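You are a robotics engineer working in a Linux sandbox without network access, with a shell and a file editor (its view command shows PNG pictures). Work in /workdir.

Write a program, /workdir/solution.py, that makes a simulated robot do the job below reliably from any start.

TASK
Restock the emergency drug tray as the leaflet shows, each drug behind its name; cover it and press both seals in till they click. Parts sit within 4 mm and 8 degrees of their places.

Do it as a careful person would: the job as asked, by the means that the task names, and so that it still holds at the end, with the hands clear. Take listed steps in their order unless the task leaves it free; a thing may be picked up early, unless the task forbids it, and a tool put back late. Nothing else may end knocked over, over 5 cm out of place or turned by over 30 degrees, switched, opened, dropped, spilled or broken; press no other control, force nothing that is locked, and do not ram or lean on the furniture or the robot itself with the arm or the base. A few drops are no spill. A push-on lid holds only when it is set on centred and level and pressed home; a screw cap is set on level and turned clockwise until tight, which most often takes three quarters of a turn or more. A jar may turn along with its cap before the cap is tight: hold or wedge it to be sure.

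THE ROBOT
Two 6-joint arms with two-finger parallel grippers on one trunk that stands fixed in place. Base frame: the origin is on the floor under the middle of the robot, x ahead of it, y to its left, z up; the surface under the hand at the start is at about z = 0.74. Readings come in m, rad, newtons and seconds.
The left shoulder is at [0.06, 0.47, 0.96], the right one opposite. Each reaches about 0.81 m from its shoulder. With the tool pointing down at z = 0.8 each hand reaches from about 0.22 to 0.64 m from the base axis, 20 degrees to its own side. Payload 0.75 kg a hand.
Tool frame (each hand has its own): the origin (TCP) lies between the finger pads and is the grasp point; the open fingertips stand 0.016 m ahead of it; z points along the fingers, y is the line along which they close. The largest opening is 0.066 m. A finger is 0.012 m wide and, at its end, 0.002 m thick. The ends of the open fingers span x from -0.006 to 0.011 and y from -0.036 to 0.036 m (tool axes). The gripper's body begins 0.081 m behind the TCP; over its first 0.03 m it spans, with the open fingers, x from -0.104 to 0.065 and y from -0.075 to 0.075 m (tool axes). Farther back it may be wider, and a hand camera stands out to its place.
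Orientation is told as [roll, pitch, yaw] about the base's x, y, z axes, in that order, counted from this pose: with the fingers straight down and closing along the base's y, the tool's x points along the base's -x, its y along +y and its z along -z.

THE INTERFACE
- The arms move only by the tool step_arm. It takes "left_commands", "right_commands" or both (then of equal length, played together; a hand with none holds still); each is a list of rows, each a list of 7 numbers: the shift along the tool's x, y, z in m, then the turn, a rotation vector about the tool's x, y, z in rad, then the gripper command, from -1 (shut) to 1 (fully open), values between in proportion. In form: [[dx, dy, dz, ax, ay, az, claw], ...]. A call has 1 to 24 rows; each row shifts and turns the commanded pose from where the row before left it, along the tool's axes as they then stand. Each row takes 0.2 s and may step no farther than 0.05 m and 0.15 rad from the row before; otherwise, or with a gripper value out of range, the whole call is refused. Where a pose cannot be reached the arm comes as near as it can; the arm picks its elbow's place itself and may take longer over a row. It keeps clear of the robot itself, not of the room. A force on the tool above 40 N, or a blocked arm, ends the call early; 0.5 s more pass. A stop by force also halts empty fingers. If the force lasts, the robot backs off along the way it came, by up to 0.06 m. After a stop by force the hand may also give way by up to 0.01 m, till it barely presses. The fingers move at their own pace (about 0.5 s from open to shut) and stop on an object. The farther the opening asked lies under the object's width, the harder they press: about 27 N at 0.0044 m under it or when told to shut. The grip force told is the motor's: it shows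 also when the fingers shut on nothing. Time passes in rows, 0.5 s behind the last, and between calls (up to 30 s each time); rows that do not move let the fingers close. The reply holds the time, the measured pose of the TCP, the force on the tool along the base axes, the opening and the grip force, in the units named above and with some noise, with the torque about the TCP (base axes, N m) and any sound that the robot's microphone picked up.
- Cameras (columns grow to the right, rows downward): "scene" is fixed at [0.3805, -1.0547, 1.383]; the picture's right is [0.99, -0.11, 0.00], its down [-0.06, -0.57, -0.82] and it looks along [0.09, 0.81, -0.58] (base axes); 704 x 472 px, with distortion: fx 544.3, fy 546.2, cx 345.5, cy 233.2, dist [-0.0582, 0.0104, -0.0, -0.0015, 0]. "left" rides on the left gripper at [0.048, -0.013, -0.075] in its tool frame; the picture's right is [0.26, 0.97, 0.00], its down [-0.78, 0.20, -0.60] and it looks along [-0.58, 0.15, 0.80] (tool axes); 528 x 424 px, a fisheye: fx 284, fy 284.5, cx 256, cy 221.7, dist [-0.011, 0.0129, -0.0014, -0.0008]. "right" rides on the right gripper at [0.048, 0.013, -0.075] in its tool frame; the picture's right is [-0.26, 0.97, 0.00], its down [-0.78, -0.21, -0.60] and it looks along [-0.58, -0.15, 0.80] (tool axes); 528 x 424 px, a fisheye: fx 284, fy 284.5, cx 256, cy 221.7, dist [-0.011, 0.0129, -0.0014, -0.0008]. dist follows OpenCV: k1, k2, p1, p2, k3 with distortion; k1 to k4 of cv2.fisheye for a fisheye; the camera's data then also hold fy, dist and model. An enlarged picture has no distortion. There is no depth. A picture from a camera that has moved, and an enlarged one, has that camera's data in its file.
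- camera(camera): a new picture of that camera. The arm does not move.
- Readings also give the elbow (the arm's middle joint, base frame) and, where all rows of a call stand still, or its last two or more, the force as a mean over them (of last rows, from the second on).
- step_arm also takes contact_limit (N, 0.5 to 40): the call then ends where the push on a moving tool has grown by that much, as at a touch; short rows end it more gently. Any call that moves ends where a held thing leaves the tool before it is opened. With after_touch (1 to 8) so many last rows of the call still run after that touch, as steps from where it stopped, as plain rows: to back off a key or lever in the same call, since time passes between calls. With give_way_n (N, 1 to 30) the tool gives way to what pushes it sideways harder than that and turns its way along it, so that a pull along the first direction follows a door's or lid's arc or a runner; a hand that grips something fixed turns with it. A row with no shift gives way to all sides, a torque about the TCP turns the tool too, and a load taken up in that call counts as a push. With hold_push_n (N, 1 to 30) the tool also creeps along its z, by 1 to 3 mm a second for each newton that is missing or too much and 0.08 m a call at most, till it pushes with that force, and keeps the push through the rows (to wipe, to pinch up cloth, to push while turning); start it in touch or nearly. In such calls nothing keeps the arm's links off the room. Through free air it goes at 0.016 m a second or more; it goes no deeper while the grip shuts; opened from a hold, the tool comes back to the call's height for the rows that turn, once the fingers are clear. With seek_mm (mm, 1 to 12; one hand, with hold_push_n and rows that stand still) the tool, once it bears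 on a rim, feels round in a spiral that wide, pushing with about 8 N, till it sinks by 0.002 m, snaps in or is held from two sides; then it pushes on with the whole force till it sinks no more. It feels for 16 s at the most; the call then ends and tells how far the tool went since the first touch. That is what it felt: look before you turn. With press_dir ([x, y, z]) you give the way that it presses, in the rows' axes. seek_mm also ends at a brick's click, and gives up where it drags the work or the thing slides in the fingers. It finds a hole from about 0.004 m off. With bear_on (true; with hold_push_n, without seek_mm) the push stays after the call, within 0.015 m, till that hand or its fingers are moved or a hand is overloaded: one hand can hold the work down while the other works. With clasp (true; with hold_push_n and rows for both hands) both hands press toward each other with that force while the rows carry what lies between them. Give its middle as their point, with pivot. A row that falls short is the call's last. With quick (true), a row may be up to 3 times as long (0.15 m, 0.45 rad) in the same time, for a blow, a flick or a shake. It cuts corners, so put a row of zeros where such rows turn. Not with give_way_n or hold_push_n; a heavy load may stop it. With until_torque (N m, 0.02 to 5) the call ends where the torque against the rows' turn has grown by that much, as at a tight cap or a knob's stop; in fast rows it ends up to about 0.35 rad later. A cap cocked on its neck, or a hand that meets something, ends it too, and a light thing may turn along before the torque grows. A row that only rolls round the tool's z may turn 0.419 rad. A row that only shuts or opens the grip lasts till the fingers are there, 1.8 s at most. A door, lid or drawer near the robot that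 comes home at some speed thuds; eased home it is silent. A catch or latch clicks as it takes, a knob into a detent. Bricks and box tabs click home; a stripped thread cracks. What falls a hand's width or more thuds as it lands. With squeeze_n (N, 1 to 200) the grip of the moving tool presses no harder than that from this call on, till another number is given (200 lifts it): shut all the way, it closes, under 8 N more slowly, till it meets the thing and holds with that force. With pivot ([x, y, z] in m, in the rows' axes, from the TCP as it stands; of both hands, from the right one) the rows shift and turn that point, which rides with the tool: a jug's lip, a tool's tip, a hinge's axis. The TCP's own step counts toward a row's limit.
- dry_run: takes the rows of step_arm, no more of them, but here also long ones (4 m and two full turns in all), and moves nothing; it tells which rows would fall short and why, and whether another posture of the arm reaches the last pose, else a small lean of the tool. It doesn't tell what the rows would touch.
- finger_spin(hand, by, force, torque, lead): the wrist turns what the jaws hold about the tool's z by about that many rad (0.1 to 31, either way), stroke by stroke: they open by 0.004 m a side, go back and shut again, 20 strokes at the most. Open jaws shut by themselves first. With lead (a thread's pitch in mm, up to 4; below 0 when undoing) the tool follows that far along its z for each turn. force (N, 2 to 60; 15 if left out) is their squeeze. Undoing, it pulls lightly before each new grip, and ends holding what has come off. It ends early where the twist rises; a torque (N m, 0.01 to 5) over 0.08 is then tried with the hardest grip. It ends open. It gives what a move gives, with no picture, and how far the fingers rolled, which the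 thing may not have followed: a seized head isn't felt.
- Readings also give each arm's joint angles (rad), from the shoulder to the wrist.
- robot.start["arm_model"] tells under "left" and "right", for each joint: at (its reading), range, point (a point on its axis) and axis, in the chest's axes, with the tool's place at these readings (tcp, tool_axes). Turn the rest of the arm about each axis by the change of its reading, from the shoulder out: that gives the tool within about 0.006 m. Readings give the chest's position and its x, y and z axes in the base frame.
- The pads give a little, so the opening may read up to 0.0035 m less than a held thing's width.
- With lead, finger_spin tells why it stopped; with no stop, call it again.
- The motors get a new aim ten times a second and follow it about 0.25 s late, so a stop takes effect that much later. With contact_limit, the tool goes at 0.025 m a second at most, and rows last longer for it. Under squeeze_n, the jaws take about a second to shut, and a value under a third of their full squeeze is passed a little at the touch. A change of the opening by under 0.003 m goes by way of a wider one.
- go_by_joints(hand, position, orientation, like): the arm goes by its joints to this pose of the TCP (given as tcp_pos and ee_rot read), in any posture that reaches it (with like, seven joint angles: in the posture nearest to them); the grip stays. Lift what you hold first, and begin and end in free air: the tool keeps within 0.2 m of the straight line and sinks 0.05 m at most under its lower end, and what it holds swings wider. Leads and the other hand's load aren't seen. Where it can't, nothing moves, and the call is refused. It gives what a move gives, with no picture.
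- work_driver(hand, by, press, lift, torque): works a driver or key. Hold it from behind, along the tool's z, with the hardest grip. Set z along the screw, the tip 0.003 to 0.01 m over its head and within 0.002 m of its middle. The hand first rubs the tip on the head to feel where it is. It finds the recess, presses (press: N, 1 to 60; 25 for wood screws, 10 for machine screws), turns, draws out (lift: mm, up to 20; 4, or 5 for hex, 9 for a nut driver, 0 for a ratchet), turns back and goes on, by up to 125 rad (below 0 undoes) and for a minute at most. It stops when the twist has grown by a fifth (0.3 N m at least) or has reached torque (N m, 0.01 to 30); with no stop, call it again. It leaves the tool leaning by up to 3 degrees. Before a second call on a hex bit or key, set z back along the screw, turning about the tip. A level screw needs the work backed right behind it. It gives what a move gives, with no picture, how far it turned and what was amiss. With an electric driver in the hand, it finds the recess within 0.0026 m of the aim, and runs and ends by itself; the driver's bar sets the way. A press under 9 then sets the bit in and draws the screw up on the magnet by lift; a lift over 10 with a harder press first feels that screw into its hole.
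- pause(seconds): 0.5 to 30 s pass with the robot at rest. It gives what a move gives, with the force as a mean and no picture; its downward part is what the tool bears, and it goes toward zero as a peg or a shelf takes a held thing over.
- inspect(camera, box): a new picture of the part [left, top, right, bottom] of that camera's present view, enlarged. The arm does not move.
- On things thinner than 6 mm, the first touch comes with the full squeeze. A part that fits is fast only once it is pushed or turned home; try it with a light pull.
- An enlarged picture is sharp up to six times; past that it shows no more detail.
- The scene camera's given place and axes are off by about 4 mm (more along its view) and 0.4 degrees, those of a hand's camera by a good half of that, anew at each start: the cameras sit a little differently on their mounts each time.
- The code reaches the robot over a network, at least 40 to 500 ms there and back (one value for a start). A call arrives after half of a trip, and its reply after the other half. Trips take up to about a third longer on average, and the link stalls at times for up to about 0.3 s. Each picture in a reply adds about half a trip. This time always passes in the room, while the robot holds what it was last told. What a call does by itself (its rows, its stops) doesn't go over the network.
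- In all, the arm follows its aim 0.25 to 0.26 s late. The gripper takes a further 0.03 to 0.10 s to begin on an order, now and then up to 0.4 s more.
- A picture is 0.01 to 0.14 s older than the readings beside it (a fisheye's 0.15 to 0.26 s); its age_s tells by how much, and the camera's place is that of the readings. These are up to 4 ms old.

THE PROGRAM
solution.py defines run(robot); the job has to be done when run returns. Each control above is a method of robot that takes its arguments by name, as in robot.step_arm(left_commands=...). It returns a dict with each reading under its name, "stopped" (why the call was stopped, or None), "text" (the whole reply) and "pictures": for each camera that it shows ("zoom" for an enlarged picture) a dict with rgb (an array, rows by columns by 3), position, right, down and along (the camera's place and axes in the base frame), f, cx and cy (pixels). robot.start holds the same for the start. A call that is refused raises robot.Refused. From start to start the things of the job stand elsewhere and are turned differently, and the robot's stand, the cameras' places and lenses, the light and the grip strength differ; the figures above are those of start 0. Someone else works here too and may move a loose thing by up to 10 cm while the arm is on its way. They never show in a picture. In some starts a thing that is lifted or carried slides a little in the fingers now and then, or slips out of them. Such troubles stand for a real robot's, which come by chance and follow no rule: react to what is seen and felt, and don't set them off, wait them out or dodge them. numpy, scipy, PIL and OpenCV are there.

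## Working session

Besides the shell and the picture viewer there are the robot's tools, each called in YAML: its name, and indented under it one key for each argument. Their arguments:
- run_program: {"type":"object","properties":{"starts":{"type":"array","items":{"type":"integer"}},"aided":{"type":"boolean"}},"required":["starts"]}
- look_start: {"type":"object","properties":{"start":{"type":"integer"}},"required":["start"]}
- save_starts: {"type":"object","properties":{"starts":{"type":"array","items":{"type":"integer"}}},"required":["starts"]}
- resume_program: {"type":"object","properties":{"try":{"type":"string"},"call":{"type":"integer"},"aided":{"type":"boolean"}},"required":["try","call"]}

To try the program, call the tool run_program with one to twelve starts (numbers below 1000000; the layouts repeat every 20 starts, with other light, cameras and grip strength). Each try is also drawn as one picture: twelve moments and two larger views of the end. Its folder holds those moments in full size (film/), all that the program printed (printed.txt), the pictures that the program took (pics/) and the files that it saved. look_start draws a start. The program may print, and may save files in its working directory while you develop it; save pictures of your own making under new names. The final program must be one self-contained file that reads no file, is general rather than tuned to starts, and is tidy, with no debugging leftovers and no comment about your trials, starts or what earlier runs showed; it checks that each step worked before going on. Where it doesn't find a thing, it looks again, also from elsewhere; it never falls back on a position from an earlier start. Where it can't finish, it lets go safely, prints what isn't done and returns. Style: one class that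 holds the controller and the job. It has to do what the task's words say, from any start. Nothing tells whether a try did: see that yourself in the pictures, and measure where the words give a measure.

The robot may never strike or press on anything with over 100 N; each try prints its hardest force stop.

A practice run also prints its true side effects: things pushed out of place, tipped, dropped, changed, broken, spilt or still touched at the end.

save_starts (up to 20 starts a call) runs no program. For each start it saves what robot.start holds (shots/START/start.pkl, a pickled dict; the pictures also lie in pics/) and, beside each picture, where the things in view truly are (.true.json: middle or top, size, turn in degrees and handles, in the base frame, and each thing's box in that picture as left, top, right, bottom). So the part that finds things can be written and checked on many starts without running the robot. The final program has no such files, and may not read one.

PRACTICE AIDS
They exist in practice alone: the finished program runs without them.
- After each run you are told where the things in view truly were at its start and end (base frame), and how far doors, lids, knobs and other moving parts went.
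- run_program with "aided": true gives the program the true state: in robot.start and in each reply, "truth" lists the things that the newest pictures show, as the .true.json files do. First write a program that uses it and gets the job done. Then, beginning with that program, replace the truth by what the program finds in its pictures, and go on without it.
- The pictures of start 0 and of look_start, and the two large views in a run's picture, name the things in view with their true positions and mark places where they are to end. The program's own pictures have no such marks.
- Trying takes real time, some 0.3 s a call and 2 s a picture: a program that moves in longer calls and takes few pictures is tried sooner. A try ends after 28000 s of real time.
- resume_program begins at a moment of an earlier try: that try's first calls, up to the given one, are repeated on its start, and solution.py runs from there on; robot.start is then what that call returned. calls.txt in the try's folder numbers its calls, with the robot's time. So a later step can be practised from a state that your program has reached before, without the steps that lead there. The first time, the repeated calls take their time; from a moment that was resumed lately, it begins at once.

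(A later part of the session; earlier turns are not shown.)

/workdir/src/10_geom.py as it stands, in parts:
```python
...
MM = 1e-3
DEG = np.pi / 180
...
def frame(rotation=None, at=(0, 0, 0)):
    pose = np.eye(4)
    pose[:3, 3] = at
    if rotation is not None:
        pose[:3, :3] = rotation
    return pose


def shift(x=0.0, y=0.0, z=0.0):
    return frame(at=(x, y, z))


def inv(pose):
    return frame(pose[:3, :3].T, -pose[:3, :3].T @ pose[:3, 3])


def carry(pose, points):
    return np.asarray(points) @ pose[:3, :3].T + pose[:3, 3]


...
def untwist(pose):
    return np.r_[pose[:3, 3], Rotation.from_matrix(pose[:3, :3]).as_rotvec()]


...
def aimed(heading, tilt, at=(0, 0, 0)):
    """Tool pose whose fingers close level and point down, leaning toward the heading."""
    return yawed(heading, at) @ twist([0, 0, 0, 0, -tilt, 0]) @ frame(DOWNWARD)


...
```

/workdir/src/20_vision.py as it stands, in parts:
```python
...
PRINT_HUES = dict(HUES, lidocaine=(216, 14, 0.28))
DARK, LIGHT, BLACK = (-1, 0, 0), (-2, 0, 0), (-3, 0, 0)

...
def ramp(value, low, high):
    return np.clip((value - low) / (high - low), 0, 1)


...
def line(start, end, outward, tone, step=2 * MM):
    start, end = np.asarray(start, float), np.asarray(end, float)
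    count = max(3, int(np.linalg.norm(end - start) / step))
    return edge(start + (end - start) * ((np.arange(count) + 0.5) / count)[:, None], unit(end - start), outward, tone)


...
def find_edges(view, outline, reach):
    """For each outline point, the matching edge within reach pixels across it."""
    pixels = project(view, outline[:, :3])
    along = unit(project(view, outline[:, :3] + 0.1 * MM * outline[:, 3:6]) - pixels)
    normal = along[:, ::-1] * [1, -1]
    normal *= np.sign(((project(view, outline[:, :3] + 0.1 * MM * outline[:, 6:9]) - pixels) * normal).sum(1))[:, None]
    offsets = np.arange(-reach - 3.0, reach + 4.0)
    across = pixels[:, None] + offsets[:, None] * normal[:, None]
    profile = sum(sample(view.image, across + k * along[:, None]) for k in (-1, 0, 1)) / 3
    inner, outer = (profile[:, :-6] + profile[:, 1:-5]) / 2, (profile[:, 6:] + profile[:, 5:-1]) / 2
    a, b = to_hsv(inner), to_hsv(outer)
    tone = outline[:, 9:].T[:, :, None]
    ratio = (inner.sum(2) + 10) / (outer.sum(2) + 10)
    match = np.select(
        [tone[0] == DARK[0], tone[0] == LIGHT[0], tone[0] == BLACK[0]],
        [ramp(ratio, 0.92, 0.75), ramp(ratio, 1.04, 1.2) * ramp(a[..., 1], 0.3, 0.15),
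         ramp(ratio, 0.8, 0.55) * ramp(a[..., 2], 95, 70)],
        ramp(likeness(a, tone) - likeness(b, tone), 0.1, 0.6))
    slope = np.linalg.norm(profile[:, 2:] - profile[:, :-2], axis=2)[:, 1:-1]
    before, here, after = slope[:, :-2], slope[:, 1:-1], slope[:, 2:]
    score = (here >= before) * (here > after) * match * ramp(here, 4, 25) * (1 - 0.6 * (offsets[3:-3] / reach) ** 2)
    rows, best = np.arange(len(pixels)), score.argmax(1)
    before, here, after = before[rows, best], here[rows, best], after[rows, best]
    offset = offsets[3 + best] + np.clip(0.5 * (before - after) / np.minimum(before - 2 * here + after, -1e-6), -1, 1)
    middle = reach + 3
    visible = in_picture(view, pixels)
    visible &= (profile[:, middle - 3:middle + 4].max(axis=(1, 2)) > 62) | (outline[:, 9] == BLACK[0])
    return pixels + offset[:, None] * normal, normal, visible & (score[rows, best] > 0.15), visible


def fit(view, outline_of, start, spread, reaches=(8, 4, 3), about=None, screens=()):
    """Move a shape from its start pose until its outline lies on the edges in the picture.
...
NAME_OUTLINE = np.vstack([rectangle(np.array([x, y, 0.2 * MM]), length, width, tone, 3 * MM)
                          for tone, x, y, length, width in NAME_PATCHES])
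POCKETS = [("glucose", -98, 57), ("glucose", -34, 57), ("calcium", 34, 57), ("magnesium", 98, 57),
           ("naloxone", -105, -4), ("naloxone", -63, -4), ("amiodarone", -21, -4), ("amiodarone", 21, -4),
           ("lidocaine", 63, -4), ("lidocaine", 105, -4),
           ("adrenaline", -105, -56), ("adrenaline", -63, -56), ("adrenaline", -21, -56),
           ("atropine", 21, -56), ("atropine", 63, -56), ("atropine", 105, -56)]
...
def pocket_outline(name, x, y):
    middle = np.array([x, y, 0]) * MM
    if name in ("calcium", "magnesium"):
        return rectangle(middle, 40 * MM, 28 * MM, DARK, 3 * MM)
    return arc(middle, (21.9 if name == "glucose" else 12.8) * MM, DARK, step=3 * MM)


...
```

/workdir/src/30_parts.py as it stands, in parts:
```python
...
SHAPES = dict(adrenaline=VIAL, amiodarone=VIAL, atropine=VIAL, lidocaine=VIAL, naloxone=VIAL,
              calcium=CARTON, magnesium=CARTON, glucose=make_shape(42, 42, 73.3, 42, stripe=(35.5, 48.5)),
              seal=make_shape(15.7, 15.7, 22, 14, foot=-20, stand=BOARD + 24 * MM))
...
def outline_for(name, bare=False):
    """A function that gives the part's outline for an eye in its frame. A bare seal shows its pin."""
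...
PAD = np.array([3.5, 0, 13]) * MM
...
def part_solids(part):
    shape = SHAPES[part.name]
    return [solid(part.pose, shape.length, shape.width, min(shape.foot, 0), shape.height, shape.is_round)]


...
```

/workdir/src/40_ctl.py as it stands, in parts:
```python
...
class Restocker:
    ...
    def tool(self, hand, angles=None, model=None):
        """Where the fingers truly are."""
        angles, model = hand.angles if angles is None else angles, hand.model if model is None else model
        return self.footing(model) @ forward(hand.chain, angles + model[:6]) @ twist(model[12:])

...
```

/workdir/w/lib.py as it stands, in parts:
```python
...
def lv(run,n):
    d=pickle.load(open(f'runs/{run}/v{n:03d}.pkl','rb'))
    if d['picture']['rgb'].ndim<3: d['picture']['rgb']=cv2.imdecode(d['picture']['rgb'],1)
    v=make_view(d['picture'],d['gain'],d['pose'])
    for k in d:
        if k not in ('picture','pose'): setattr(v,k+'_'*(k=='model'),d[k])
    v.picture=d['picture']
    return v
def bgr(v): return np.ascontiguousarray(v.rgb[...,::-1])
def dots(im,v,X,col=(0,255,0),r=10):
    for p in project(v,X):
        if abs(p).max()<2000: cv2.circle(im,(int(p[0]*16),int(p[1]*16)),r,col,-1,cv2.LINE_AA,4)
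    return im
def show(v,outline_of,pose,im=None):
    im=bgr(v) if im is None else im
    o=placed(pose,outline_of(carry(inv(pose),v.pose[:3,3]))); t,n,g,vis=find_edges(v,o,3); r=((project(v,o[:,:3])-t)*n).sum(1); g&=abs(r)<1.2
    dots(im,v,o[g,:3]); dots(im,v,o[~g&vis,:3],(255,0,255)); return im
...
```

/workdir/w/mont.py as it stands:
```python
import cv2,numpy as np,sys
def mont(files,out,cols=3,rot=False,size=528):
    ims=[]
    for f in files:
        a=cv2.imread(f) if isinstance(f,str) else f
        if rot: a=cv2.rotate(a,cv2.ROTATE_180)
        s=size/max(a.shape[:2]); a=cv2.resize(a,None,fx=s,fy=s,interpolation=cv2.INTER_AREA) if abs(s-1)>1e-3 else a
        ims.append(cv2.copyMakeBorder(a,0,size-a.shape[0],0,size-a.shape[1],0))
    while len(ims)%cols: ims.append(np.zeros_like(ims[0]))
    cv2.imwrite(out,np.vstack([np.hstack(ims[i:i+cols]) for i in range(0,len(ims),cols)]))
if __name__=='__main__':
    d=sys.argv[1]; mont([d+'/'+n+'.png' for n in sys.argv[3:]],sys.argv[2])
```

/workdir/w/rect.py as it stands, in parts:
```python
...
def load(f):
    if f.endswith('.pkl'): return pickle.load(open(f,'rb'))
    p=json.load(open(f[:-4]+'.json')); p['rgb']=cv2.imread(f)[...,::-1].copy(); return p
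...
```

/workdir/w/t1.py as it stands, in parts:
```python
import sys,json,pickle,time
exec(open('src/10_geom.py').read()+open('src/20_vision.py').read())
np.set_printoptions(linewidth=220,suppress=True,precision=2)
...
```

View /workdir/w/a.png

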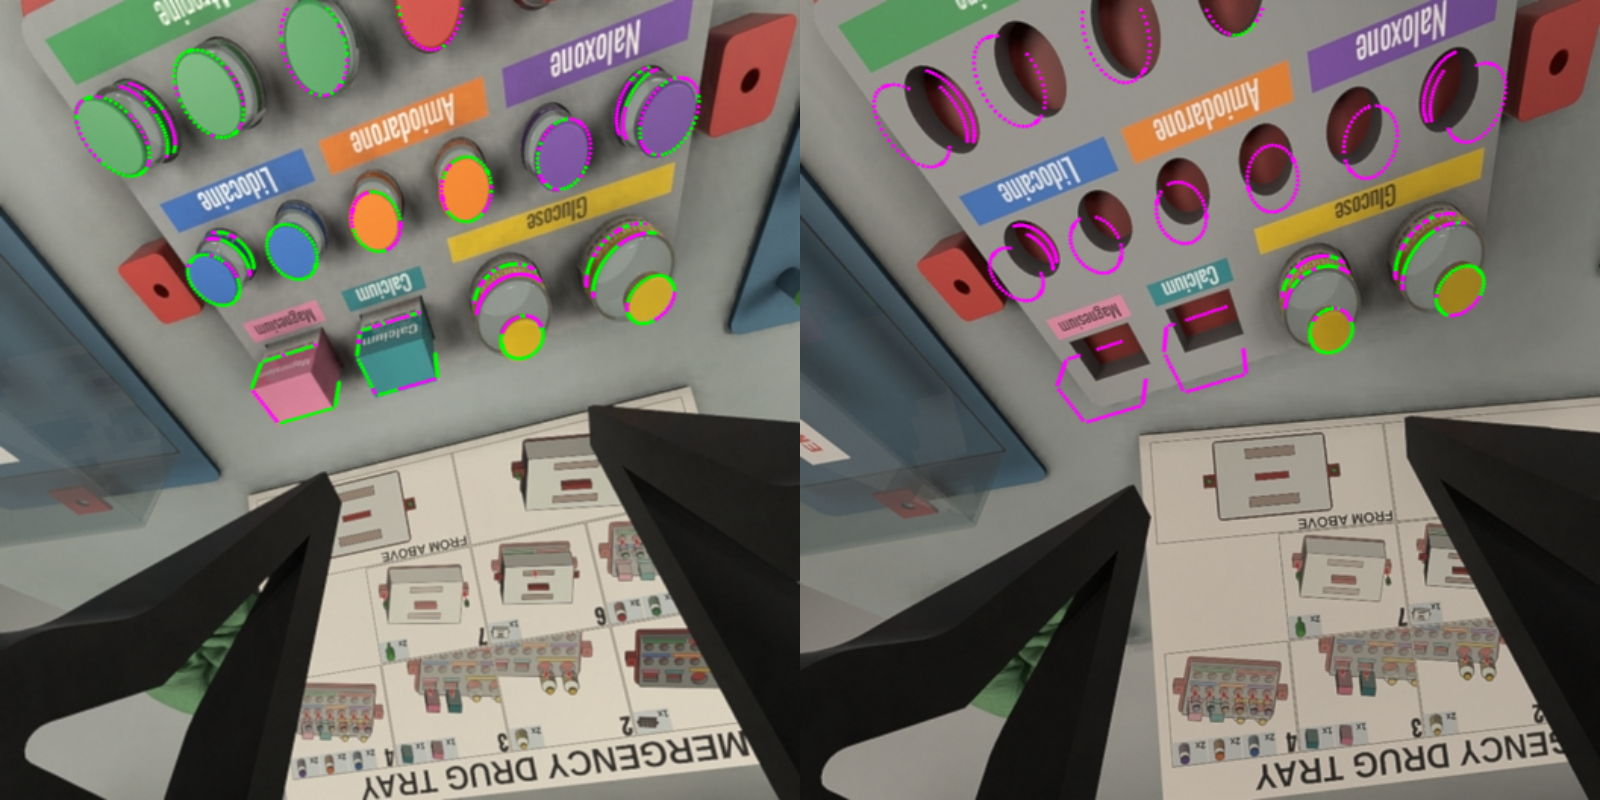

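```bash
cd /workdir; sed -n '/seize right calcium/,/TROUBLE/p' runs/017_start30/out.txt | head -60 | cut -c1-200; cat w/ins.py
```

```text
[106 t219 v23] seize right calcium [304.8 -85.9 741.2] tilt 0.23 head -0.34 gap 36.8 moved [-0.  -0.2 -0.3]
[110 t226 v24]   load 37 41 0.66 [-1.1 -0.1 -0.4] [-0.6  1.   0.1]
[110 t226 v24]   tray 312 1.0 [0.3 0.4 0.1] [ 0.1 -0.  -0. ]
[112 t230 v25]   load 1 58 0.87 [-0.3 -0.3  0.2] [-0.2  0.2  0.3]
[112 t230 v25]   tray 205 1.0 [-0.  -0.4  0.1] [-0.1 -0.  -0. ]
[117 t241 v25]   home [ 0.1  4.8 -1.4] [0.6 1.4 1.1] [-0.9  0.8  1.7] [-0.5  1.1 -0.4] [ 0.6 -0.8 -0.9]
[118 t242 v25]   glide [ 1.4 -1.   6.7] F [-2.1, 0.3, 12.6]
[121 t245 v26]   load 37 38 0.64 [ 0.2  0.3 -0. ] [ 0.3 -0.1 -0.1]
[121 t245 v26]   tray 307 1.0 [0.4 0.3 0.2] [ 0.1 -0.1  0. ]
[123 t250 v27]   load 1 46 0.74 [-0.1 -0.7  0. ] [-0.9  0.1  0.1]
[123 t250 v27]   tray 206 1.0 [-0.1 -0.1  0.1] [-0.  0. -0.]
[126 t256 v27]   home [0.1 4.5 0.2] [-1.1 -0.3 -0.3] [ 0.6 -0.5  0. ]
[127 t258 v27]   glide [ 2.1 -0.2  6.2] F [-2.4, 1.2, 10.7]
[130 t261 v28]   load 1 41 0.71 [-0.   0.6 -0. ] [ 0.7 -0.   0. ]
[130 t261 v28]   tray 286 1.0 [-0.3 -0.1  0.1] [ 0.1 -0.   0. ]
[132 t264 v29]   load 1 42 0.72 [ 0.1 -0.5  0. ] [-0.7 -0.1 -0.1]
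[132 t264 v29]   tray 204 1.0 [0.1 0.1 0. ] [-0. -0. -0.]
[135 t270 v29]   home [-0.4  1.7 -1.1] [-0.3  1.9 -0.6] [0.5 0.5 1.5]
[136 t271 v29]   glide [2.3 1.3 7.1] F [-1.1, 0.8, 7.3]
[139 t274 v30]   load 37 42 0.7 [-0.1  0.2 -0. ] [0.2 0.1 0.1]
[139 t274 v30]   tray 293 1.0 [0.5 0.1 0.1] [ 0.1 -0.   0. ]
[141 t279 v31]   load 1 54 0.83 [ 0.  -0.3  0.1] [-0.3 -0.  -0.1]
[141 t279 v31]   tray 212 1.0 [-0.5 -0.3  0.1] [-0.1 -0.  -0. ]
[144 t286 v31]   home [-1.9  2.7  0.7] [0.7 0.8 0.4] [ 0.6  0.1 -0.9]
[145 t287 v31]   glide [0.7 0.4 6.8] F [-5.3, -1.3, 12.9]
[148 t290 v32]   load 1 43 0.72 [-0.   0.2 -0.1] [0.2 0.  0.1]
[148 t290 v32]   tray 292 1.0 [-0.   0.3  0.2] [ 0.1 -0.   0. ]
[150 t293 v33]   load 1 56 0.85 [ 0.1 -0.1  0. ] [-0.1 -0.1 -0.1]
[150 t293 v33]   tray 208 1.0 [-0.3 -0.3  0. ] [-0. -0. -0.]
[152 t298 v33]   home [-0.8  2.  -0.4] [-0.7 -0.1 -1.4]
[153 t299 v33]   glide [1.4 0.1 6.6] F [-6.4, -2.4, 10.3]
[156 t302 v34]   load 1 49 0.8 [-0.1 -0.9  0.1] [-1.1  0.1  0. ]
[156 t302 v34]   tray 297 1.0 [0.3 0.4 0.4] [ 0.1 -0.   0. ]
[158 t305 v35]   load 1 46 0.78 [ 0.1 -0.6  0. ] [-0.7 -0.1 -0. ]
[158 t305 v35]   tray 206 1.0 [-0.1 -0.3 -0.2] [-0. -0. -0.]
[162 t314 v35]   home [0.5 2.1 0.4] [-0.3  1.6  0.1] [ 1.5 -0.  -0. ] [ 0.1 -0.2  0.5]
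[163 t315 v35]   glide [3.7 0.1 6.9] F [0.2, 0.0, 10.0]
[163 t315 v35] TROUBLE the calcium does not go into its place | run work fill_tray stock insert
[184 t354 v39] seize right calcium [308.2 -89.3 741.1] tilt 0.23 head -0.02 gap 36.8 moved [ 0.2  0.1 -0.3]
[188 t361 v40]   load 1 54 0.84 [-0.5 -0.5 -5.4] [-0.7  0.2 -0.2]
[188 t361 v40]   tray 306 1.0 [0.2 0.1 0.2] [ 0.1 -0.   0. ]
[190 t364 v41]   load 1 53 0.83 [-0.1  0.   0.1] [ 0.   0.1 -0. ]
[190 t364 v41]   tray 212 1.0 [-0.  -0.3  0. ] [-0. -0. -0.]
[194 t373 v41]   home [-0.6  5.6 -0.7] [-1.  -0.  -0.4] [-1.7 -1.1 -1.1] [-0.4  0.3  0.3]
[195 t374 v41]   glide [ 0.3 -0.1  0.8] F [1.5, 0.7, 3.1]
[195 t374 v41] inserted calcium head 0.02
[196 t375 v41]   glide [0.9 0.  1.2] F [2.8, 1.4, 7.7]
[206 t395 v43]   home [1.8 1.4 0.8] [-0.8 -1.   0.9]
[207 t396 v43]   glide [-0.2 -1.7 -0.5] F [0.6, -0.3, 2.3]
[208 t398 v43] seize left magnesium [576.3  55.3 746.4] tilt 0.6 head -0.07 gap 36.5 moved [-0.2  0.2 -0.6]
[213 t407 v44]   load 1 64 0.97 [-0.1  1.6 -0.2] [ 0.6  0.  -0.1]
[222 t426 v45]   home [2.2 0.9 2.5] [1.2 0.1 0.9]
[223 t427 v45]   glide [ 1.7 -0.2  1.6] F [1.1, 1.4, 2.6]
[224 t429 v45] seize right magnesium [305.6 -89.2 741. ] tilt 0.23 head -0.19 gap 37.1 moved [ 0.1  0.  -0.3]
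[228 t436 v46]   load 1 67 0.99 [-0.6 -0.8 -0. ] [-1.2  0.4  0.1]
[228 t436 v46]   tray 153 1.0 [0.  0.3 0. ] [-0.  -0.2 -0. ]
[230 t439 v47]   load 1 68 1.0 [-0.1 -0.1 -0. ] [-0.1  0.1  0.1]
[230 t439 v47]   tray 118 1.0 [-0.2  0.  -0. ] [ 0. -0. -0.]
[233 t445 v47]   home [-2.   5.2 -1.5] [-0.4  1.   0.3] [-0.3  0.7 -0.9]
[234 t446 v47]   glide [0.5 0.9 6.1] F [-3.1, -0.1, 12.4]
import sys,re,glob
for f in sorted(sum((glob.glob(f'runs/{a}*/out.txt') for a in sys.argv[1:]),[])):
    L=open(f).read().split('\n'); n=0; seiz=''
    for i,l in enumerate(L):
        if 'seize' in l: seiz=' '.join(l.split('seize')[1].split()[:2])+' tilt'+l.split('tilt')[1][:16]
        if '  glide' in l and '  home' in L[i-1] and '  tray' in L[i-2]:
            n+=1
            if 'inserted' not in L[i+1]: print(f[5:-8],l[:16],seiz,'home',L[i-1][L[i-1].rfind('['):],'glide',l.split('glide')[1])
    print(f,n,'attempts')
```

```bash
cd /workdir; cat > w/c2.py <<'E'
exec(open('w/lib.py').read())
ims=[]
for run,n in (('017_start30',25),('017_start30',27),('017_start30',29),('017_start30',33)):
    v=lv(run,n); im=bgr(v); w=lv(run,n+1)
    show(v,outline_for('calcium'),v.tool@w.hold,im)
    dots(im,v,carry(v.tray,pocket_outline('calcium',34,57)[:,:3]),(0,255,255))
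    ims.append(cv2.resize(im,None,fx=700/im.shape[1],fy=700/im.shape[1])); print(im.shape, v.load)
cv2.imwrite('w/a.png',np.vstack([np.hstack(ims[:2]),np.hstack(ims[2:])]))
E
python3 w/c2.py
```

```text
(528, 528, 3) calcium
(528, 528, 3) calcium
(528, 528, 3) calcium
(528, 528, 3) calcium
```

View /workdir/w/a.png

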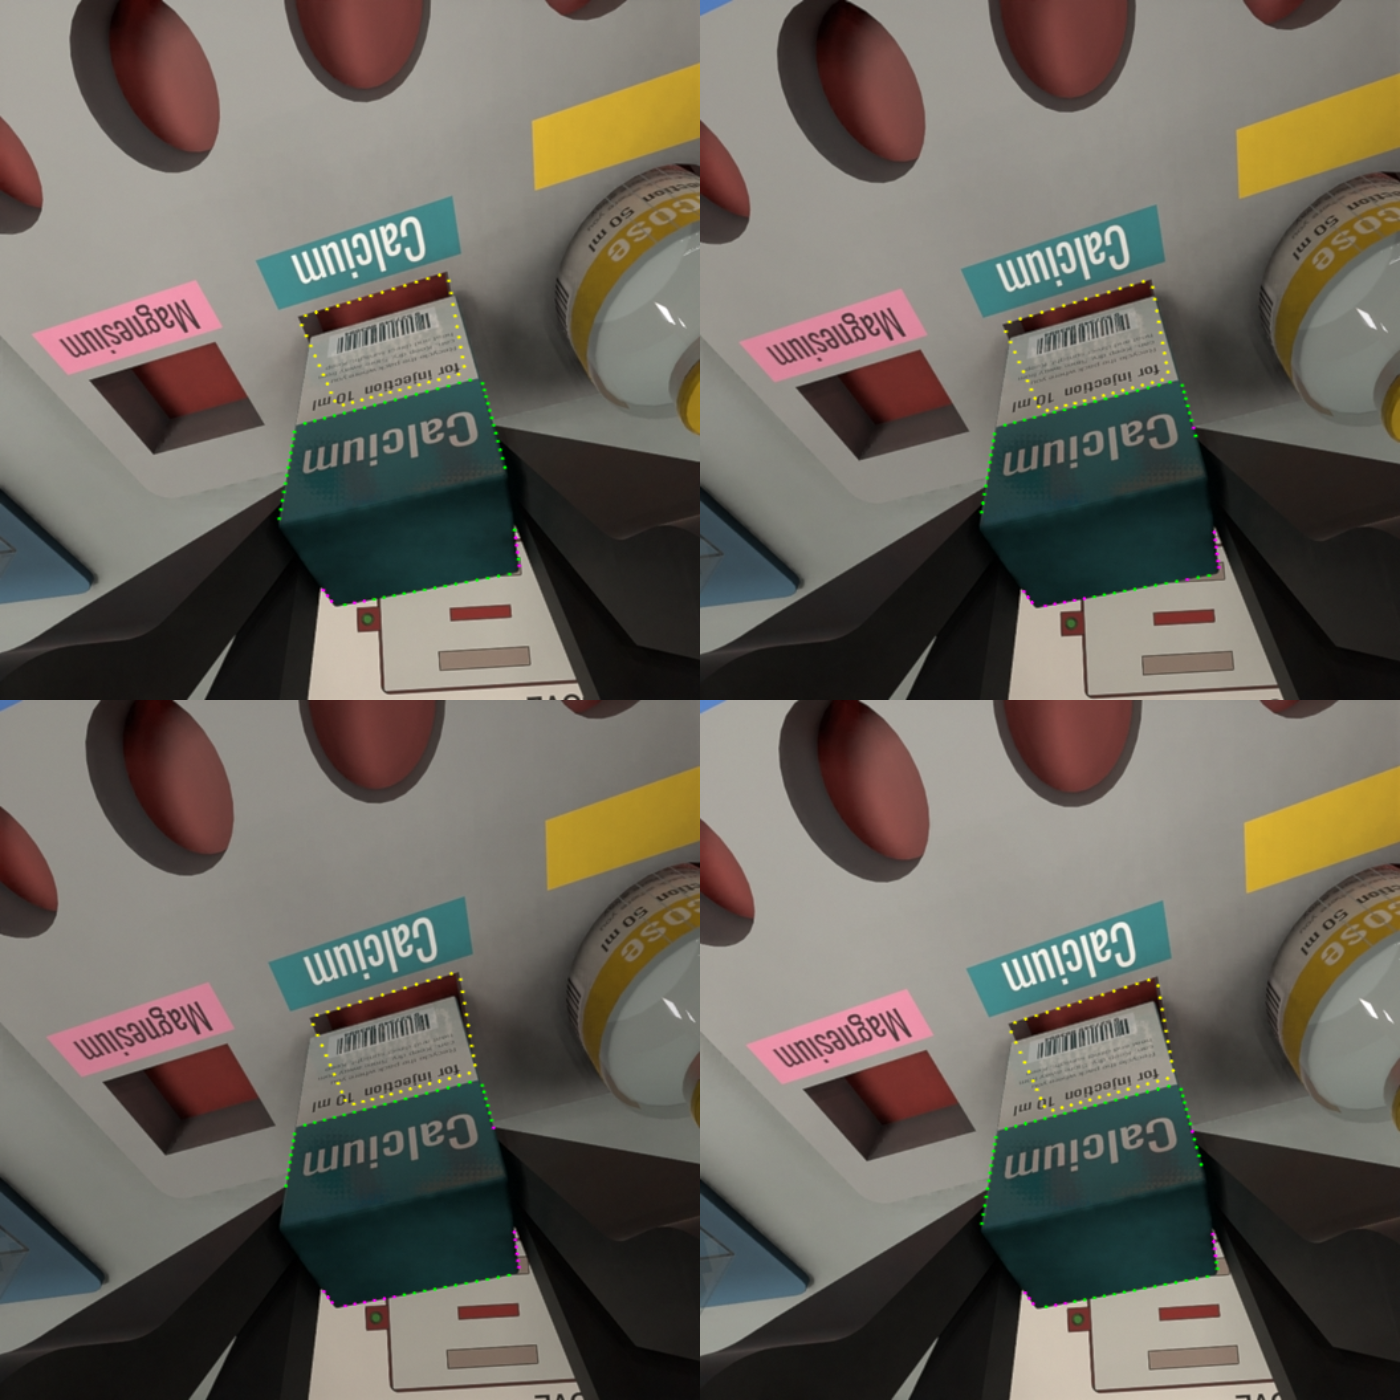

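```bash
cd /workdir; python3 w/ins.py 015 017 | grep -E "calcium|magnes|attempts" | cut -c1-150; python3 - <<'E'
import json
d=json.load(open('/workdir/shots/0/pics/'+[f for f in __import__('os').listdir('/workdir/shots/0/pics') if 'scene.true' in f][0]))
t=d if isinstance(d,list) else d.get('things',d)
for x in t:
    if any(k in str(x) for k in ('calcium','tray','glucose','atropine')): print(x)
E
```

```text
runs/015_start3/out.txt 20 attempts
runs/015_start4/out.txt 23 attempts
015_start5 [113 t198 v25]   right calcium tilt 0.22 head -0.34 home [0.2 0.1 1. ] glide  [ 0.5 -0.2  5.8] F [-4.1, -1.2, 11.7]
runs/015_start5/out.txt 17 attempts
015_start6 [114 t222 v25]   right calcium tilt 0.23 head -0.35 home [0.8 0.2 0.4] glide  [3.2 1.2 6.6] F [0.7, -1.7, 10.4]
runs/015_start6/out.txt 17 attempts
runs/017_start27/out.txt 16 attempts
runs/017_start28/out.txt 16 attempts
runs/017_start29/out.txt 16 attempts
017_start30 [118 t242 v25]   right calcium tilt 0.23 head -0.34 home [ 0.6 -0.8 -0.9] glide  [ 1.4 -1.   6.7] F [-2.1, 0.3, 12.6]
017_start30 [127 t258 v27]   right calcium tilt 0.23 head -0.34 home [ 0.6 -0.5  0. ] glide  [ 2.1 -0.2  6.2] F [-2.4, 1.2, 10.7]
017_start30 [136 t271 v29]   right calcium tilt 0.23 head -0.34 home [0.5 0.5 1.5] glide  [2.3 1.3 7.1] F [-1.1, 0.8, 7.3]
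017_start30 [145 t287 v31]   right calcium tilt 0.23 head -0.34 home [ 0.6  0.1 -0.9] glide  [0.7 0.4 6.8] F [-5.3, -1.3, 12.9]
017_start30 [153 t299 v33]   right calcium tilt 0.23 head -0.34 home [-0.7 -0.1 -1.4] glide  [1.4 0.1 6.6] F [-6.4, -2.4, 10.3]
017_start30 [163 t315 v35]   right calcium tilt 0.23 head -0.34 home [ 0.1 -0.2  0.5] glide  [3.7 0.1 6.9] F [0.2, 0.0, 10.0]
017_start30 [234 t446 v47]   right magnesium tilt 0.23 head -0.19 home [-0.3  0.7 -0.9] glide  [0.5 0.9 6.1] F [-3.1, -0.1, 12.4]
runs/017_start30/out.txt 22 attempts
017_start31 [159 t287 v32]   right magnesium tilt 0.23 head -0.17 home [ 0.3 -0.7  0.8] glide  [ 0.6 -0.1  5.6] F [-1.9, -1.1, 10.0]
runs/017_start31/out.txt 17 attempts
runs/017_start32/out.txt 16 attempts
runs/017_start33/out.txt 16 attempts
runs/017_start34/out.txt 15 attempts
{'name': 'emergency drug tray', 'centre': [0.503, -0.254, 0.757], 'size': [0.332, 0.196, 0.034], 'yaw': -98.0, 'tilt': 0, 'foot_top_z': [0.74, 0.774], 'box': [307, 202, 423, 324]}
{'name': 'atropine vial', 'centre': [0.383, 0.136, 0.772], 'size': [0.024, 0.024, 0.052], 'yaw': -104.0, 'tilt': 0, 'foot_top_z': [0.746, 0.798], 'box': [289, 145, 300, 163]}
{'name': 'atropine vial', 'centre': [0.438, -0.026, 0.772], 'size': [0.024, 0.024, 0.052], 'yaw': -67.0, 'tilt': 0, 'foot_top_z': [0.746, 0.798], 'box': [317, 177, 328, 199]}
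{'name': 'atropine vial', 'centre': [0.328, 0.136, 0.772], 'size': [0.024, 0.024, 0.052], 'yaw': -80.0, 'tilt': 0, 'foot_top_z': [0.746, 0.798], 'box': [267, 146, 278, 165]}
{'name': 'glucose vial', 'centre': [0.503, 0.127, 0.782], 'size': [0.042, 0.042, 0.073], 'yaw': -98.0, 'tilt': 0, 'foot_top_z': [0.746, 0.819], 'box': [335, 136, 352, 165]}
{'name': 'calcium carton', 'centre': [0.573, 0.125, 0.779], 'size': [0.038, 0.026, 0.066], 'yaw': -85.0, 'tilt': 0, 'foot_top_z': [0.746, 0.812], 'box': [366, 136, 380, 168]}
{'name': 'glucose vial', 'centre': [0.503, 0.052, 0.782], 'size': [0.042, 0.042, 0.073], 'yaw': -78.0, 'tilt': 0, 'foot_top_z': [0.746, 0.819], 'box': [338, 151, 357, 182]}
```

```bash
cd /workdir; python3 - <<'E'
import re
s=open('src/20_vision.py').read()
s=s.replace("DARK, LIGHT, BLACK = (-1, 0, 0), (-2, 0, 0), (-3, 0, 0)","DARK, LIGHT, BLACK, GREY = (-1, 0, 0), (-2, 0, 0), (-3, 0, 0), (-4, 0, 0)")
s=s.replace("""        [tone[0] == DARK[0], tone[0] == LIGHT[0], tone[0] == BLACK[0]],""","""        [tone[0] == DARK[0], tone[0] == LIGHT[0], tone[0] == BLACK[0], tone[0] == GREY[0]],""")
s=s.replace("""         ramp(ratio, 0.8, 0.55) * ramp(a[..., 2], 95, 70)],""","""         ramp(ratio, 0.8, 0.55) * ramp(a[..., 2], 95, 70), ramp(a[..., 1], 0.3, 0.15)],""")
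open('src/20_vision.py','w').write(s)
E
cat > w/c3.py <<'E'
exec(open('w/lib.py').read())
import re
def whole(name):
    base=outline_for(name); sh=SHAPES[name]; x,y=sh.length/2,sh.width/2
    def f(eye):
        P=[base(eye), line([-x+MM,-y,0],[x-MM,-y,0],[0,-1,-1],LIGHT,1.5*MM)]
        for s in (-1,1): P.append(line([s*x,-y,MM],[s*x,-y,36*MM],[s,0,0],GREY,1.5*MM))
        return np.vstack(P)
    return f
ims=[]
for f in sorted(glob.glob('runs/01[57]*/out.txt')):
    run=f[5:-8]; L=open(f).read().split('\n'); log=pickle.load(open(f'runs/{run}/log.pkl','rb')); name=None
    for i,l in enumerate(L):
        if 'seize' in l: side,name=l.split('seize')[1].split()[:2]
        if '  glide' in l and '  home' in L[i-1] and '  tray' in L[i-2] and name in('calcium','magnesium'):
            ok='inserted' in L[i+1]; call,n=map(int,re.match(r'\[ *(\d+) t\d+ v(\d+)',L[i-1]).groups())
            v=lv(run,n); lg=[x for x in log if x['call']==call][-1]; tool=lg[side]['tool']; hold=pickle.loads(lg['snap'])['hands'][side]['hold']
            out=np.vstack([NAME_OUTLINE]+[pocket_outline(*p) for p in POCKETS if p not in v.stocked])
            tr=fit(v,lambda e:out,v.tray,[1.5,1.5,1,.3,.3,.3],(10,6,4,3),screens=part_solids(Record(name=name,pose=v.tool@hold))).pose
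            pad=v.tool@frame(at=PAD)
            g=fit(v,whole(name),v.tool@hold,[2,1,2,3,3,2],(12,8,5,3),about=pad); new=inv(v.tool)@g.pose
            pk=tr@shift((34 if name=='calcium' else 98)*MM,57*MM)
            def rel(h): P=inv(pk)@tool@h; return f"{(P[:2,3]*1e3).round(1)} rot {(untwist(P)[3:]/DEG).round(1)}"
            print(run[4:],n,name[:2],'ok ' if ok else 'BLK','old',rel(hold),'| new',rel(new),g.count,round(g.share,2),'hold roll/yaw',(untwist(inv(aimed(np.pi/2,.23))@inv(new))[3:]/DEG).round(1))
            if (run,n) in (('017_start30',25),('017_start30',47),('017_start31',32),('015_start6',25)): ims.append(cv2.resize(show(v,whole(name),g.pose)[100:480,130:510],None,fx=1.8,fy=1.8))
cv2.imwrite('w/a.png',np.vstack([np.hstack(ims[:2]),np.hstack(ims[2:])]))
E
python3 w/c3.py
```

```text
start3 29 ca ok  old [0.6 0.5] rot [-0.   0.2 -0.2] | new [1.3 2. ] rot [ 1.4 -0.5 -0.5] 129 0.97 hold roll/yaw [0.1 0.6 0.2]
start3 34 ma ok  old [-0.4 -0.9] rot [-0.2  0.2 -0.1] | new [-0.1  0.7] rot [ 1.5 -0.1 -0.1] 134 0.96 hold roll/yaw [-0.7  0.5  0.2]
start4 25 ca ok  old [-0.2 -0.5] rot [-0.3  0.1 -0. ] | new [ 0.4 -0. ] rot [ 0.1 -0.5 -0.2] 131 0.96 hold roll/yaw [0.5 0.6 0.5]
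start4 30 ma ok  old [ 0.4 -0.5] rot [-0.1  0.2 -0. ] | new [0.8 0.5] rot [ 0.9 -0.2 -0.2] 139 0.97 hold roll/yaw [ 0.8  0.1 -0.1]
start5 25 ca BLK old [-0.   0.3] rot [-0.  -0.2  0.1] | new [0.6 1.6] rot [ 1.2 -0.9 -0.1] 127 0.94 hold roll/yaw [0.4 0.5 0.3]
start5 27 ca ok  old [-0.2 -1.8] rot [-0.2 -0.1  0. ] | new [ 0.4 -0.5] rot [ 1.1 -0.8 -0.3] 126 0.95 hold roll/yaw [0.4 0.5 0.2]
start5 32 ma ok  old [-0.2 -0.7] rot [0.2 0.1 0.1] | new [-0.1  0.3] rot [1.3 0.  0.1] 138 0.98 hold roll/yaw [0.1 0.5 0.1]
start6 25 ca BLK old [-0.2  0.9] rot [ 0.3  0.3 -0.1] | new [0.5 2.1] rot [ 1.5 -0.4 -0.3] 131 0.98 hold roll/yaw [-0.2  0.6  0.1]
start6 27 ca ok  old [ 0.2 -0.6] rot [ 0.   0.1 -0. ] | new [0.9 0.7] rot [ 1.3 -0.6 -0.2] 126 0.94 hold roll/yaw [-0.2  0.6  0.1]
start6 32 ma ok  old [ 0.5 -0.5] rot [-0.2  0.3 -0.1] | new [0.9 0.9] rot [ 1.3 -0.2 -0.2] 142 0.99 hold roll/yaw [ 0.   0.4 -0.3]
start27 25 ca ok  old [-0.3 -0.2] rot [-0.1  0.   0. ] | new [0.4 0.9] rot [ 1.  -0.7 -0.2] 125 0.95 hold roll/yaw [0.3 0.6 0.5]
start27 30 ma ok  old [0.6 0. ] rot [ 0.3  0.1 -0.2] | new [0.9 1.3] rot [ 1.6 -0.2 -0.2] 138 0.99 hold roll/yaw [0.  0.3 0.2]
start28 25 ca ok  old [-0.4 -0.4] rot [0.2 0.1 0. ] | new [0.1 0.6] rot [ 1.  -0.5 -0.1] 130 0.96 hold roll/yaw [-0.2  0.6  0.2]
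start28 30 ma ok  old [ 0.7 -0.9] rot [0.1 0.2 0.1] | new [1.1 0.1] rot [ 1.2 -0.2 -0.1] 140 0.97 hold roll/yaw [ 0.3  0.7 -0.2]
start29 25 ca ok  old [-0.1 -0.2] rot [-0.2  0.3  0.1] | new [0.5 0.5] rot [ 0.5 -0.3 -0.1] 130 0.97 hold roll/yaw [0.1 0.3 0.2]
start29 30 ma ok  old [-0.2 -0.5] rot [0.1 0.1 0.1] | new [0.2 0.6] rot [ 1.3 -0.2 -0.1] 137 0.99 hold roll/yaw [0.5 0.2 0.1]
start30 25 ca BLK old [ 0.9 -0.1] rot [-0.1  0.  -0.3] | new [1.7 1.1] rot [ 1.  -0.8 -0.5] 125 0.93 hold roll/yaw [0.5 0.4 0.3]
start30 27 ca BLK old [ 0.5 -1.4] rot [ 0.2 -0.  -0.2] | new [ 1.4 -0.1] rot [ 1.5 -0.9 -0.5] 116 0.88 hold roll/yaw [ 0.4 -0.1  0.1]
start30 29 ca BLK old [-0.4  1.3] rot [ 0.4  0.  -0.2] | new [0.4 2.5] rot [ 1.6 -0.8 -0.6] 112 0.88 hold roll/yaw [ 0.3 -0.1  0.1]
start30 31 ca BLK old [-0.1 -0.1] rot [-0.  -0.1 -0.1] | new [0.6 1.2] rot [ 1.2 -0.9 -0.4] 122 0.91 hold roll/yaw [ 0.5 -0.1  0.2]
start30 33 ca BLK old [ 0. -4.] rot [-0.2  0.1 -0.1] | new [ 0.7 -2.8] rot [ 1.  -0.6 -0.5] 125 0.93 hold roll/yaw [ 0.4 -0.2  0.1]
start30 35 ca BLK old [0.3 2.1] rot [-0.3  0.1  0. ] | new [1.1 3.6] rot [ 1.2 -0.8 -0.4] 116 0.89 hold roll/yaw [ 0.2 -1.7  0. ]
start30 41 ca ok  old [-0.3 -1. ] rot [ 0.  -0.  -0.1] | new [0.4 0.3] rot [ 1.3 -0.7 -0.3] 122 0.92 hold roll/yaw [-0.1  0.6  0.1]
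start30 47 ma BLK old [-0.7 -0.9] rot [-0.1  0.2 -0.2] | new [-0.3  0.4] rot [ 1.3 -0.2 -0.3] 136 1.0 hold roll/yaw [0.1 0.3 0.7]
start30 49 ma ok  old [ 0.2 -2.2] rot [-0.3 -0.1 -0.1] | new [ 0.6 -0.9] rot [ 1.  -0.4 -0.1] 136 1.0 hold roll/yaw [0.2 0.2 0.7]
start31 27 ca ok  old [ 0.  -0.2] rot [ 0.   0.2 -0.3] | new [0.6 1. ] rot [ 1.2 -0.4 -0.4] 121 0.92 hold roll/yaw [0.5 0.6 0. ]
start31 32 ma BLK old [ 0.7 -0.4] rot [0.1 0.1 0.3] | new [0.8 1.2] rot [ 1.7 -0.   0.3] 142 1.0 hold roll/yaw [-0.   0.6 -0.3]
start31 34 ma ok  old [ 0.3 -1.8] rot [ 0.1 -0.  -0.2] | new [ 0.4 -0.1] rot [ 1.9 -0.2 -0.2] 137 0.99 hold roll/yaw [-0.   0.6 -0.3]
start32 25 ca ok  old [-0. -1.] rot [ 0.  -0.1 -0.2] | new [0.7 0.2] rot [ 1.1 -0.7 -0.3] 132 0.98 hold roll/yaw [ 0.5  0.4 -0. ]
start32 30 ma ok  old [ 0.2 -0.4] rot [-0.2 -0.1  0. ] | new [0.4 1. ] rot [ 1.3 -0.3  0.1] 133 0.99 hold roll/yaw [0.  0.7 0.1]
start33 25 ca ok  old [-0.3 -1.1] rot [-0.3 -0.1 -0. ] | new [0.4 0.1] rot [ 0.9 -0.9 -0.2] 113 0.89 hold roll/yaw [-0.3  0.5 -0.1]
start33 30 ma ok  old [-0.5 -0.8] rot [-0.  -0.1 -0. ] | new [-0.1  0.3] rot [ 1.1 -0.6 -0.2] 135 0.98 hold roll/yaw [-0.1  0.3  0. ]
start34 29 ca ok  old [-0.3 -1.4] rot [ 0.   0.3 -0.1] | new [ 0.4 -0.5] rot [ 0.8 -0.4 -0.4] 123 0.94 hold roll/yaw [-0.3 -0.1  0. ]
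start34 37 ma ok  old [-0.6 -0.9] rot [0.1 0.1 0.2] | new [-0.1  0.3] rot [ 1.4 -0.4 -0. ] 143 0.99 hold roll/yaw [ 0.1  0.5 -0.1]
```

View /workdir/w/a.png

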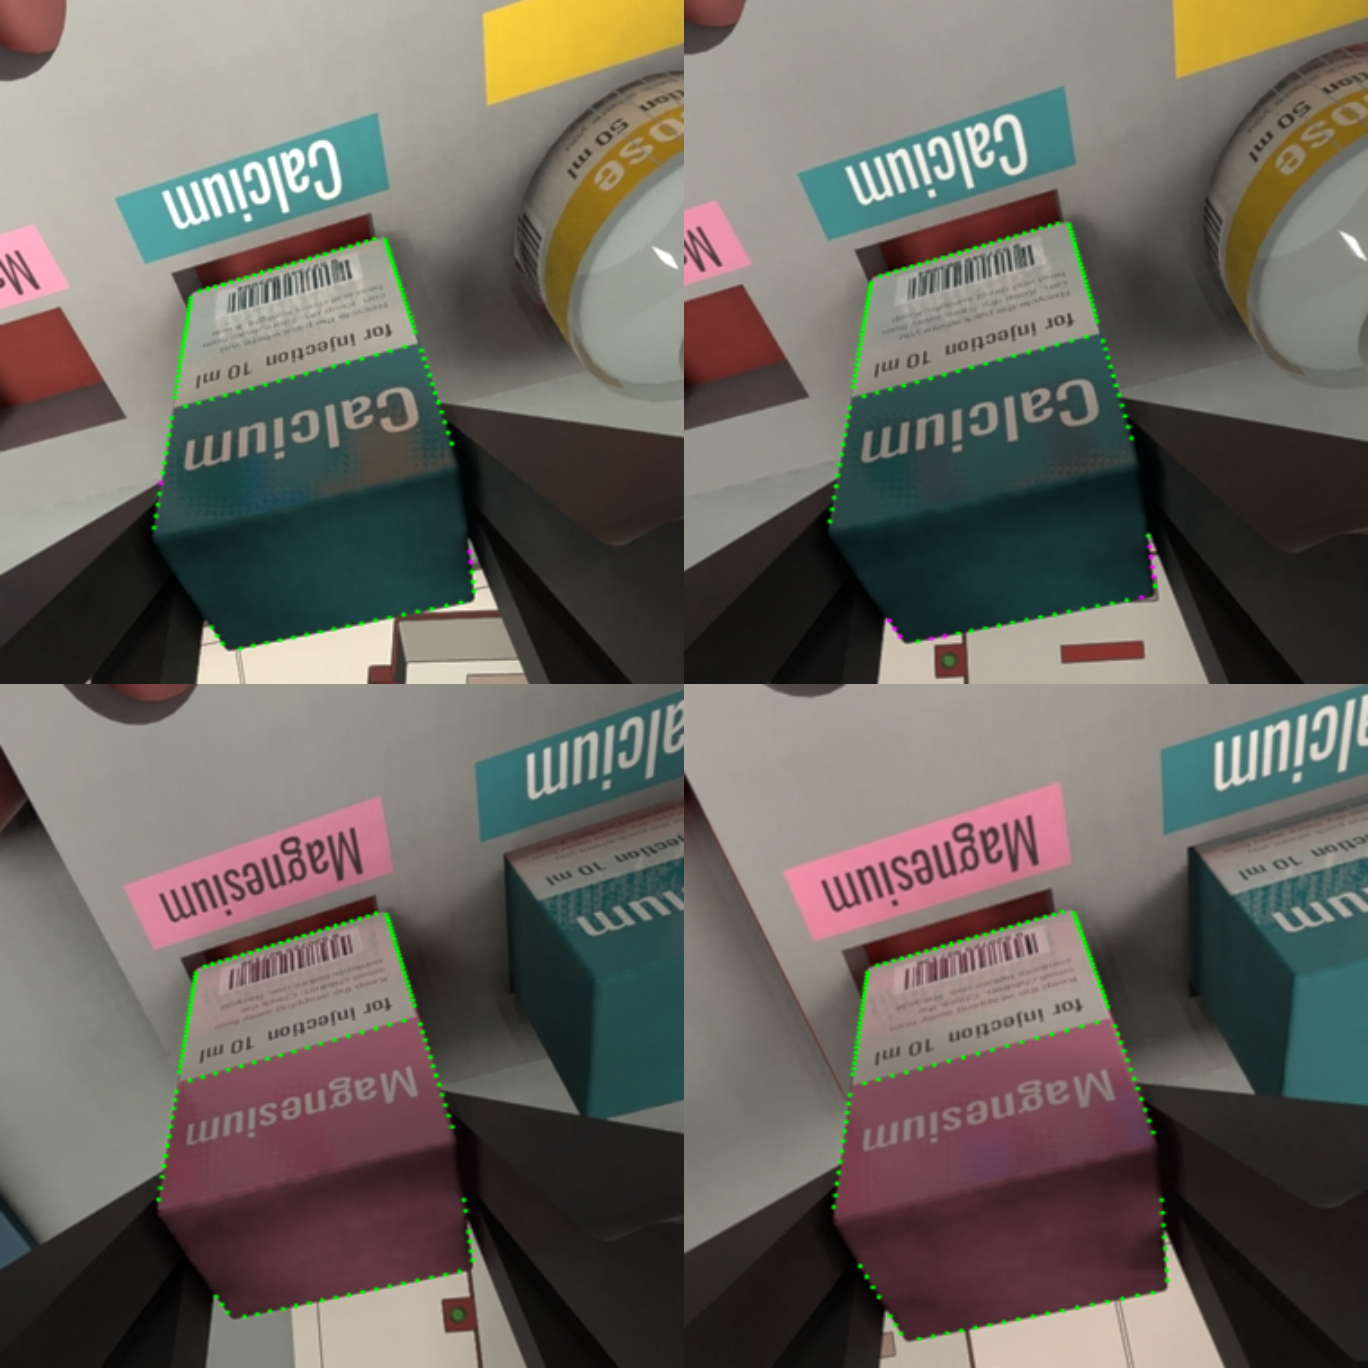

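```bash
cd /workdir; sed -n '/seize left magnesium/,/seize right magn/p' runs/017_start34/out.txt | head -14 | cut -c1-330; echo; grep -B6 -A1 "in the right hand's way" runs/017_start30/out.txt | cut -c1-250; echo; grep -B5 -A1 slipped runs/017_start34/out.txt | cut -c1-250; sed -n 28,33p runs/017_start34/calls.txt | cut -c1-200
cat > w/c4.py <<'E'
exec(open('w/lib.py').read())
ims=[]
for run,n in (('017_start34',31),('017_start34',32)):
    v=lv(run,n); im=bgr(v); print([(a,(p[:3,3]*1e3).round()) for a,p in v.loose if a=='magnesium'], v.load, v.side)
    for a,p in v.loose:
        if a=='magnesium': show(v,outline_for(a),p,im)
    ims.append(im)
ims.append(cv2.resize(pickle.load(open('runs/017_start30/tr524.pkl','rb'))['rgb'][...,::-1].astype(np.uint8),(528,528)))
cv2.imwrite('w/a.png',np.hstack(ims))
E
python3 w/c4.py
```

```text
[143 t292 v30] seize left magnesium [576.4  54.3 745.8] tilt 0.61 head -0.08 gap 36.9 moved [-0.6 -0.5 -1.2]
[148 t301 v31]   load 1 40 0.7 [  0.1 -15.4   4.3] [-9.6 -0.  -0.7]
[154 t315 v32] TROUBLE the magnesium is no longer where it was | run work fill_tray stock fetch pick
[157 t319 v33] check gl0.70/3.2 gl0.72/2.2 ca1.00/0.7 ma0.00/0.0! na0.00/0.0! na0.00/0.0! am0.00/0.0! am0.00/0.0! li0.00/0.0! li0.00/0.0! ad0.00/0.0! ad0.00/0.0! ad1.00/1.2 at0.00/0.0! at0.00/0.0! at0.00/0.0!
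[160 t325 v34] survey magn[324, -90, 743] nalo[387, 83, 745] nalo[443, 28, 744] amio[443, 137, 745] amio[331, -25, 744] lido[332, 82, 740] lido[387, 29, 744] adre[332, 29, 744] adre[443, 83, 744] adre[387, -25, 744] atro[387, 138, 746] atro[332, 138, 743] atro[442, -26, 745] seal[575, -24, 768] seal[506, -24, 767]
[166 t339 v35]   home [1.7 0.8 1.7] [-1.2  0.7  0.2]
[167 t341 v35]   glide [-0.5  0.4  0.5] F [0.0, -0.3, 2.9]
[168 t343 v35] seize right magnesium [323.5 -93.4 741.1] tilt 0.22 head -0.18 gap 36.7 moved [ 0.3 -0.2 -0.9]

[485 t909 v84]   glide [ 0.6 -0.7  1.4] F [0.6, -0.2, 3.2]
[490 t916 v85] check gl0.71/1.9 gl0.68/1.1 ca1.00/0.9 ma0.80/0.8 na0.82/3.3 na0.72/1.4 am0.96/0.3 am0.98/1.3 li0.94/2.3 li0.83/1.3 ad0.00/0.0! ad0.00/0.0! ad1.00/1.3 at0.74/1.7 at0.90/1.2 at0.85/3.0
[490 t916 v85] TROUBLE not every drug sits in its pocket | run work fill_tray
[493 t919 v86] check gl0.64/2.4 gl0.63/1.2 ca1.00/0.9 ma0.78/0.8 na0.80/3.6 na0.88/3.7 am0.96/0.4 am0.98/1.0 li0.94/1.9 li0.76/1.0 ad0.00/0.0! ad0.00/0.0! ad1.00/1.3 at0.76/1.8 at0.92/1.3 at0.85/2.9
[519 t964 v98] survey adre[444, 85, 745] seal[578, -19, 767] seal[509, -20, 767]
[524 t976 v99]   home [ 3.2 -1.2 -1.4] [2.  4.4 7.7]
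[524 t976 v99] TROUBLE something is in the right hand's way | run work fill_tray stock fetch pick reach_down home_in
[528 t982 v100] check gl0.67/1.9 gl0.51/2.4 ca1.00/0.9 ma0.80/0.9 na0.80/1.8 na0.84/1.4 am0.96/0.3 am1.00/1.0 li0.94/2.0 li0.83/1.3 ad0.00/0.0! ad0.00/0.0! ad1.00/1.4 at0.74/1.7 at0.86/0.9 at0.85/2.8
--
[562 t1044 v113] seize right adrenaline [443.1  84.2 747.6] tilt 0.53 head 0.87 gap 22.2 moved [ 0.1 -0.1 -1.1]
[566 t1050 v114]   load 1 71 0.85 [-0.  -0.3 -0.6] [ 0.6  0.9 -0. ]
[566 t1050 v114]   tray 146 0.77 [-0.8 -0.1  0. ] [ 0.1  0.  -0. ]
[568 t1053 v115]   load 1 72 0.8 [ 4.4 -4.9  1.4] [-8.4 -7.3 -0.2]
[568 t1053 v115]   tray 102 0.72 [ 0.1  0.1 -0. ] [0.  0.1 0. ]
[570 t1058 v115]   home [10.7 10.2 29.3] [11.5 12.8 26.4]
[570 t1058 v115] TROUBLE something is in the right hand's way | run work fill_tray stock insert home_in
[573 t1063 v115] real 1811 cpu 117

[ 18 t38 v9] tray [ 507.4 -276.2  774. ] -90.4
[ 22 t48 v11] survey gluc[507, 129, 745] gluc[507, 53, 745] magn[577, 53, 746] nalo[389, 82, 741] nalo[444, 27, 739] amio[442, 138, 748] amio[332, -26, 745] lido[333, 82, 740] lido[388, 28, 744] adre[332, 28, 744] adre[442, 84, 747] adre[387, -24, 74
[ 27 t64 v12]   home [ 0.5  0.2 -0.7]
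[ 28 t66 v12]   glide [ 1.   0.1 -1.1] F [-0.1, -0.5, 3.1]
[ 29 t67 v12] seize right glucose [506.   52.2 746.9] tilt 0.59 head 0.88 gap 40.6 moved [ 0.3  0.2 -0.1]
[ 31 t71 v12] TROUBLE the glucose slipped out of the fingers | run work fill_tray stock insert travel rise go play
[ 34 t74 v13] check gl0.00/0.0! gl0.00/0.0! ca0.00/0.0! ma0.00/0.0! na0.00/0.0! na0.00/0.0! am0.00/0.0! am0.00/0.0! li0.00/0.0! li0.00/0.0! ad0.00/0.0! ad0.00/0.0! ad1.00/1.5 at0.00/0.0! at0.00/0.0! at0.00/0.0!
28 66.0 s step_arm
29 67.2 s step_arm
30 68.6 s step_arm
31 70.6 s step_arm
32 70.9 s inspect
33 74.2 s step_arm
[] magnesium left
[('magnesium', array([307., -94., 740.]))] None right
```

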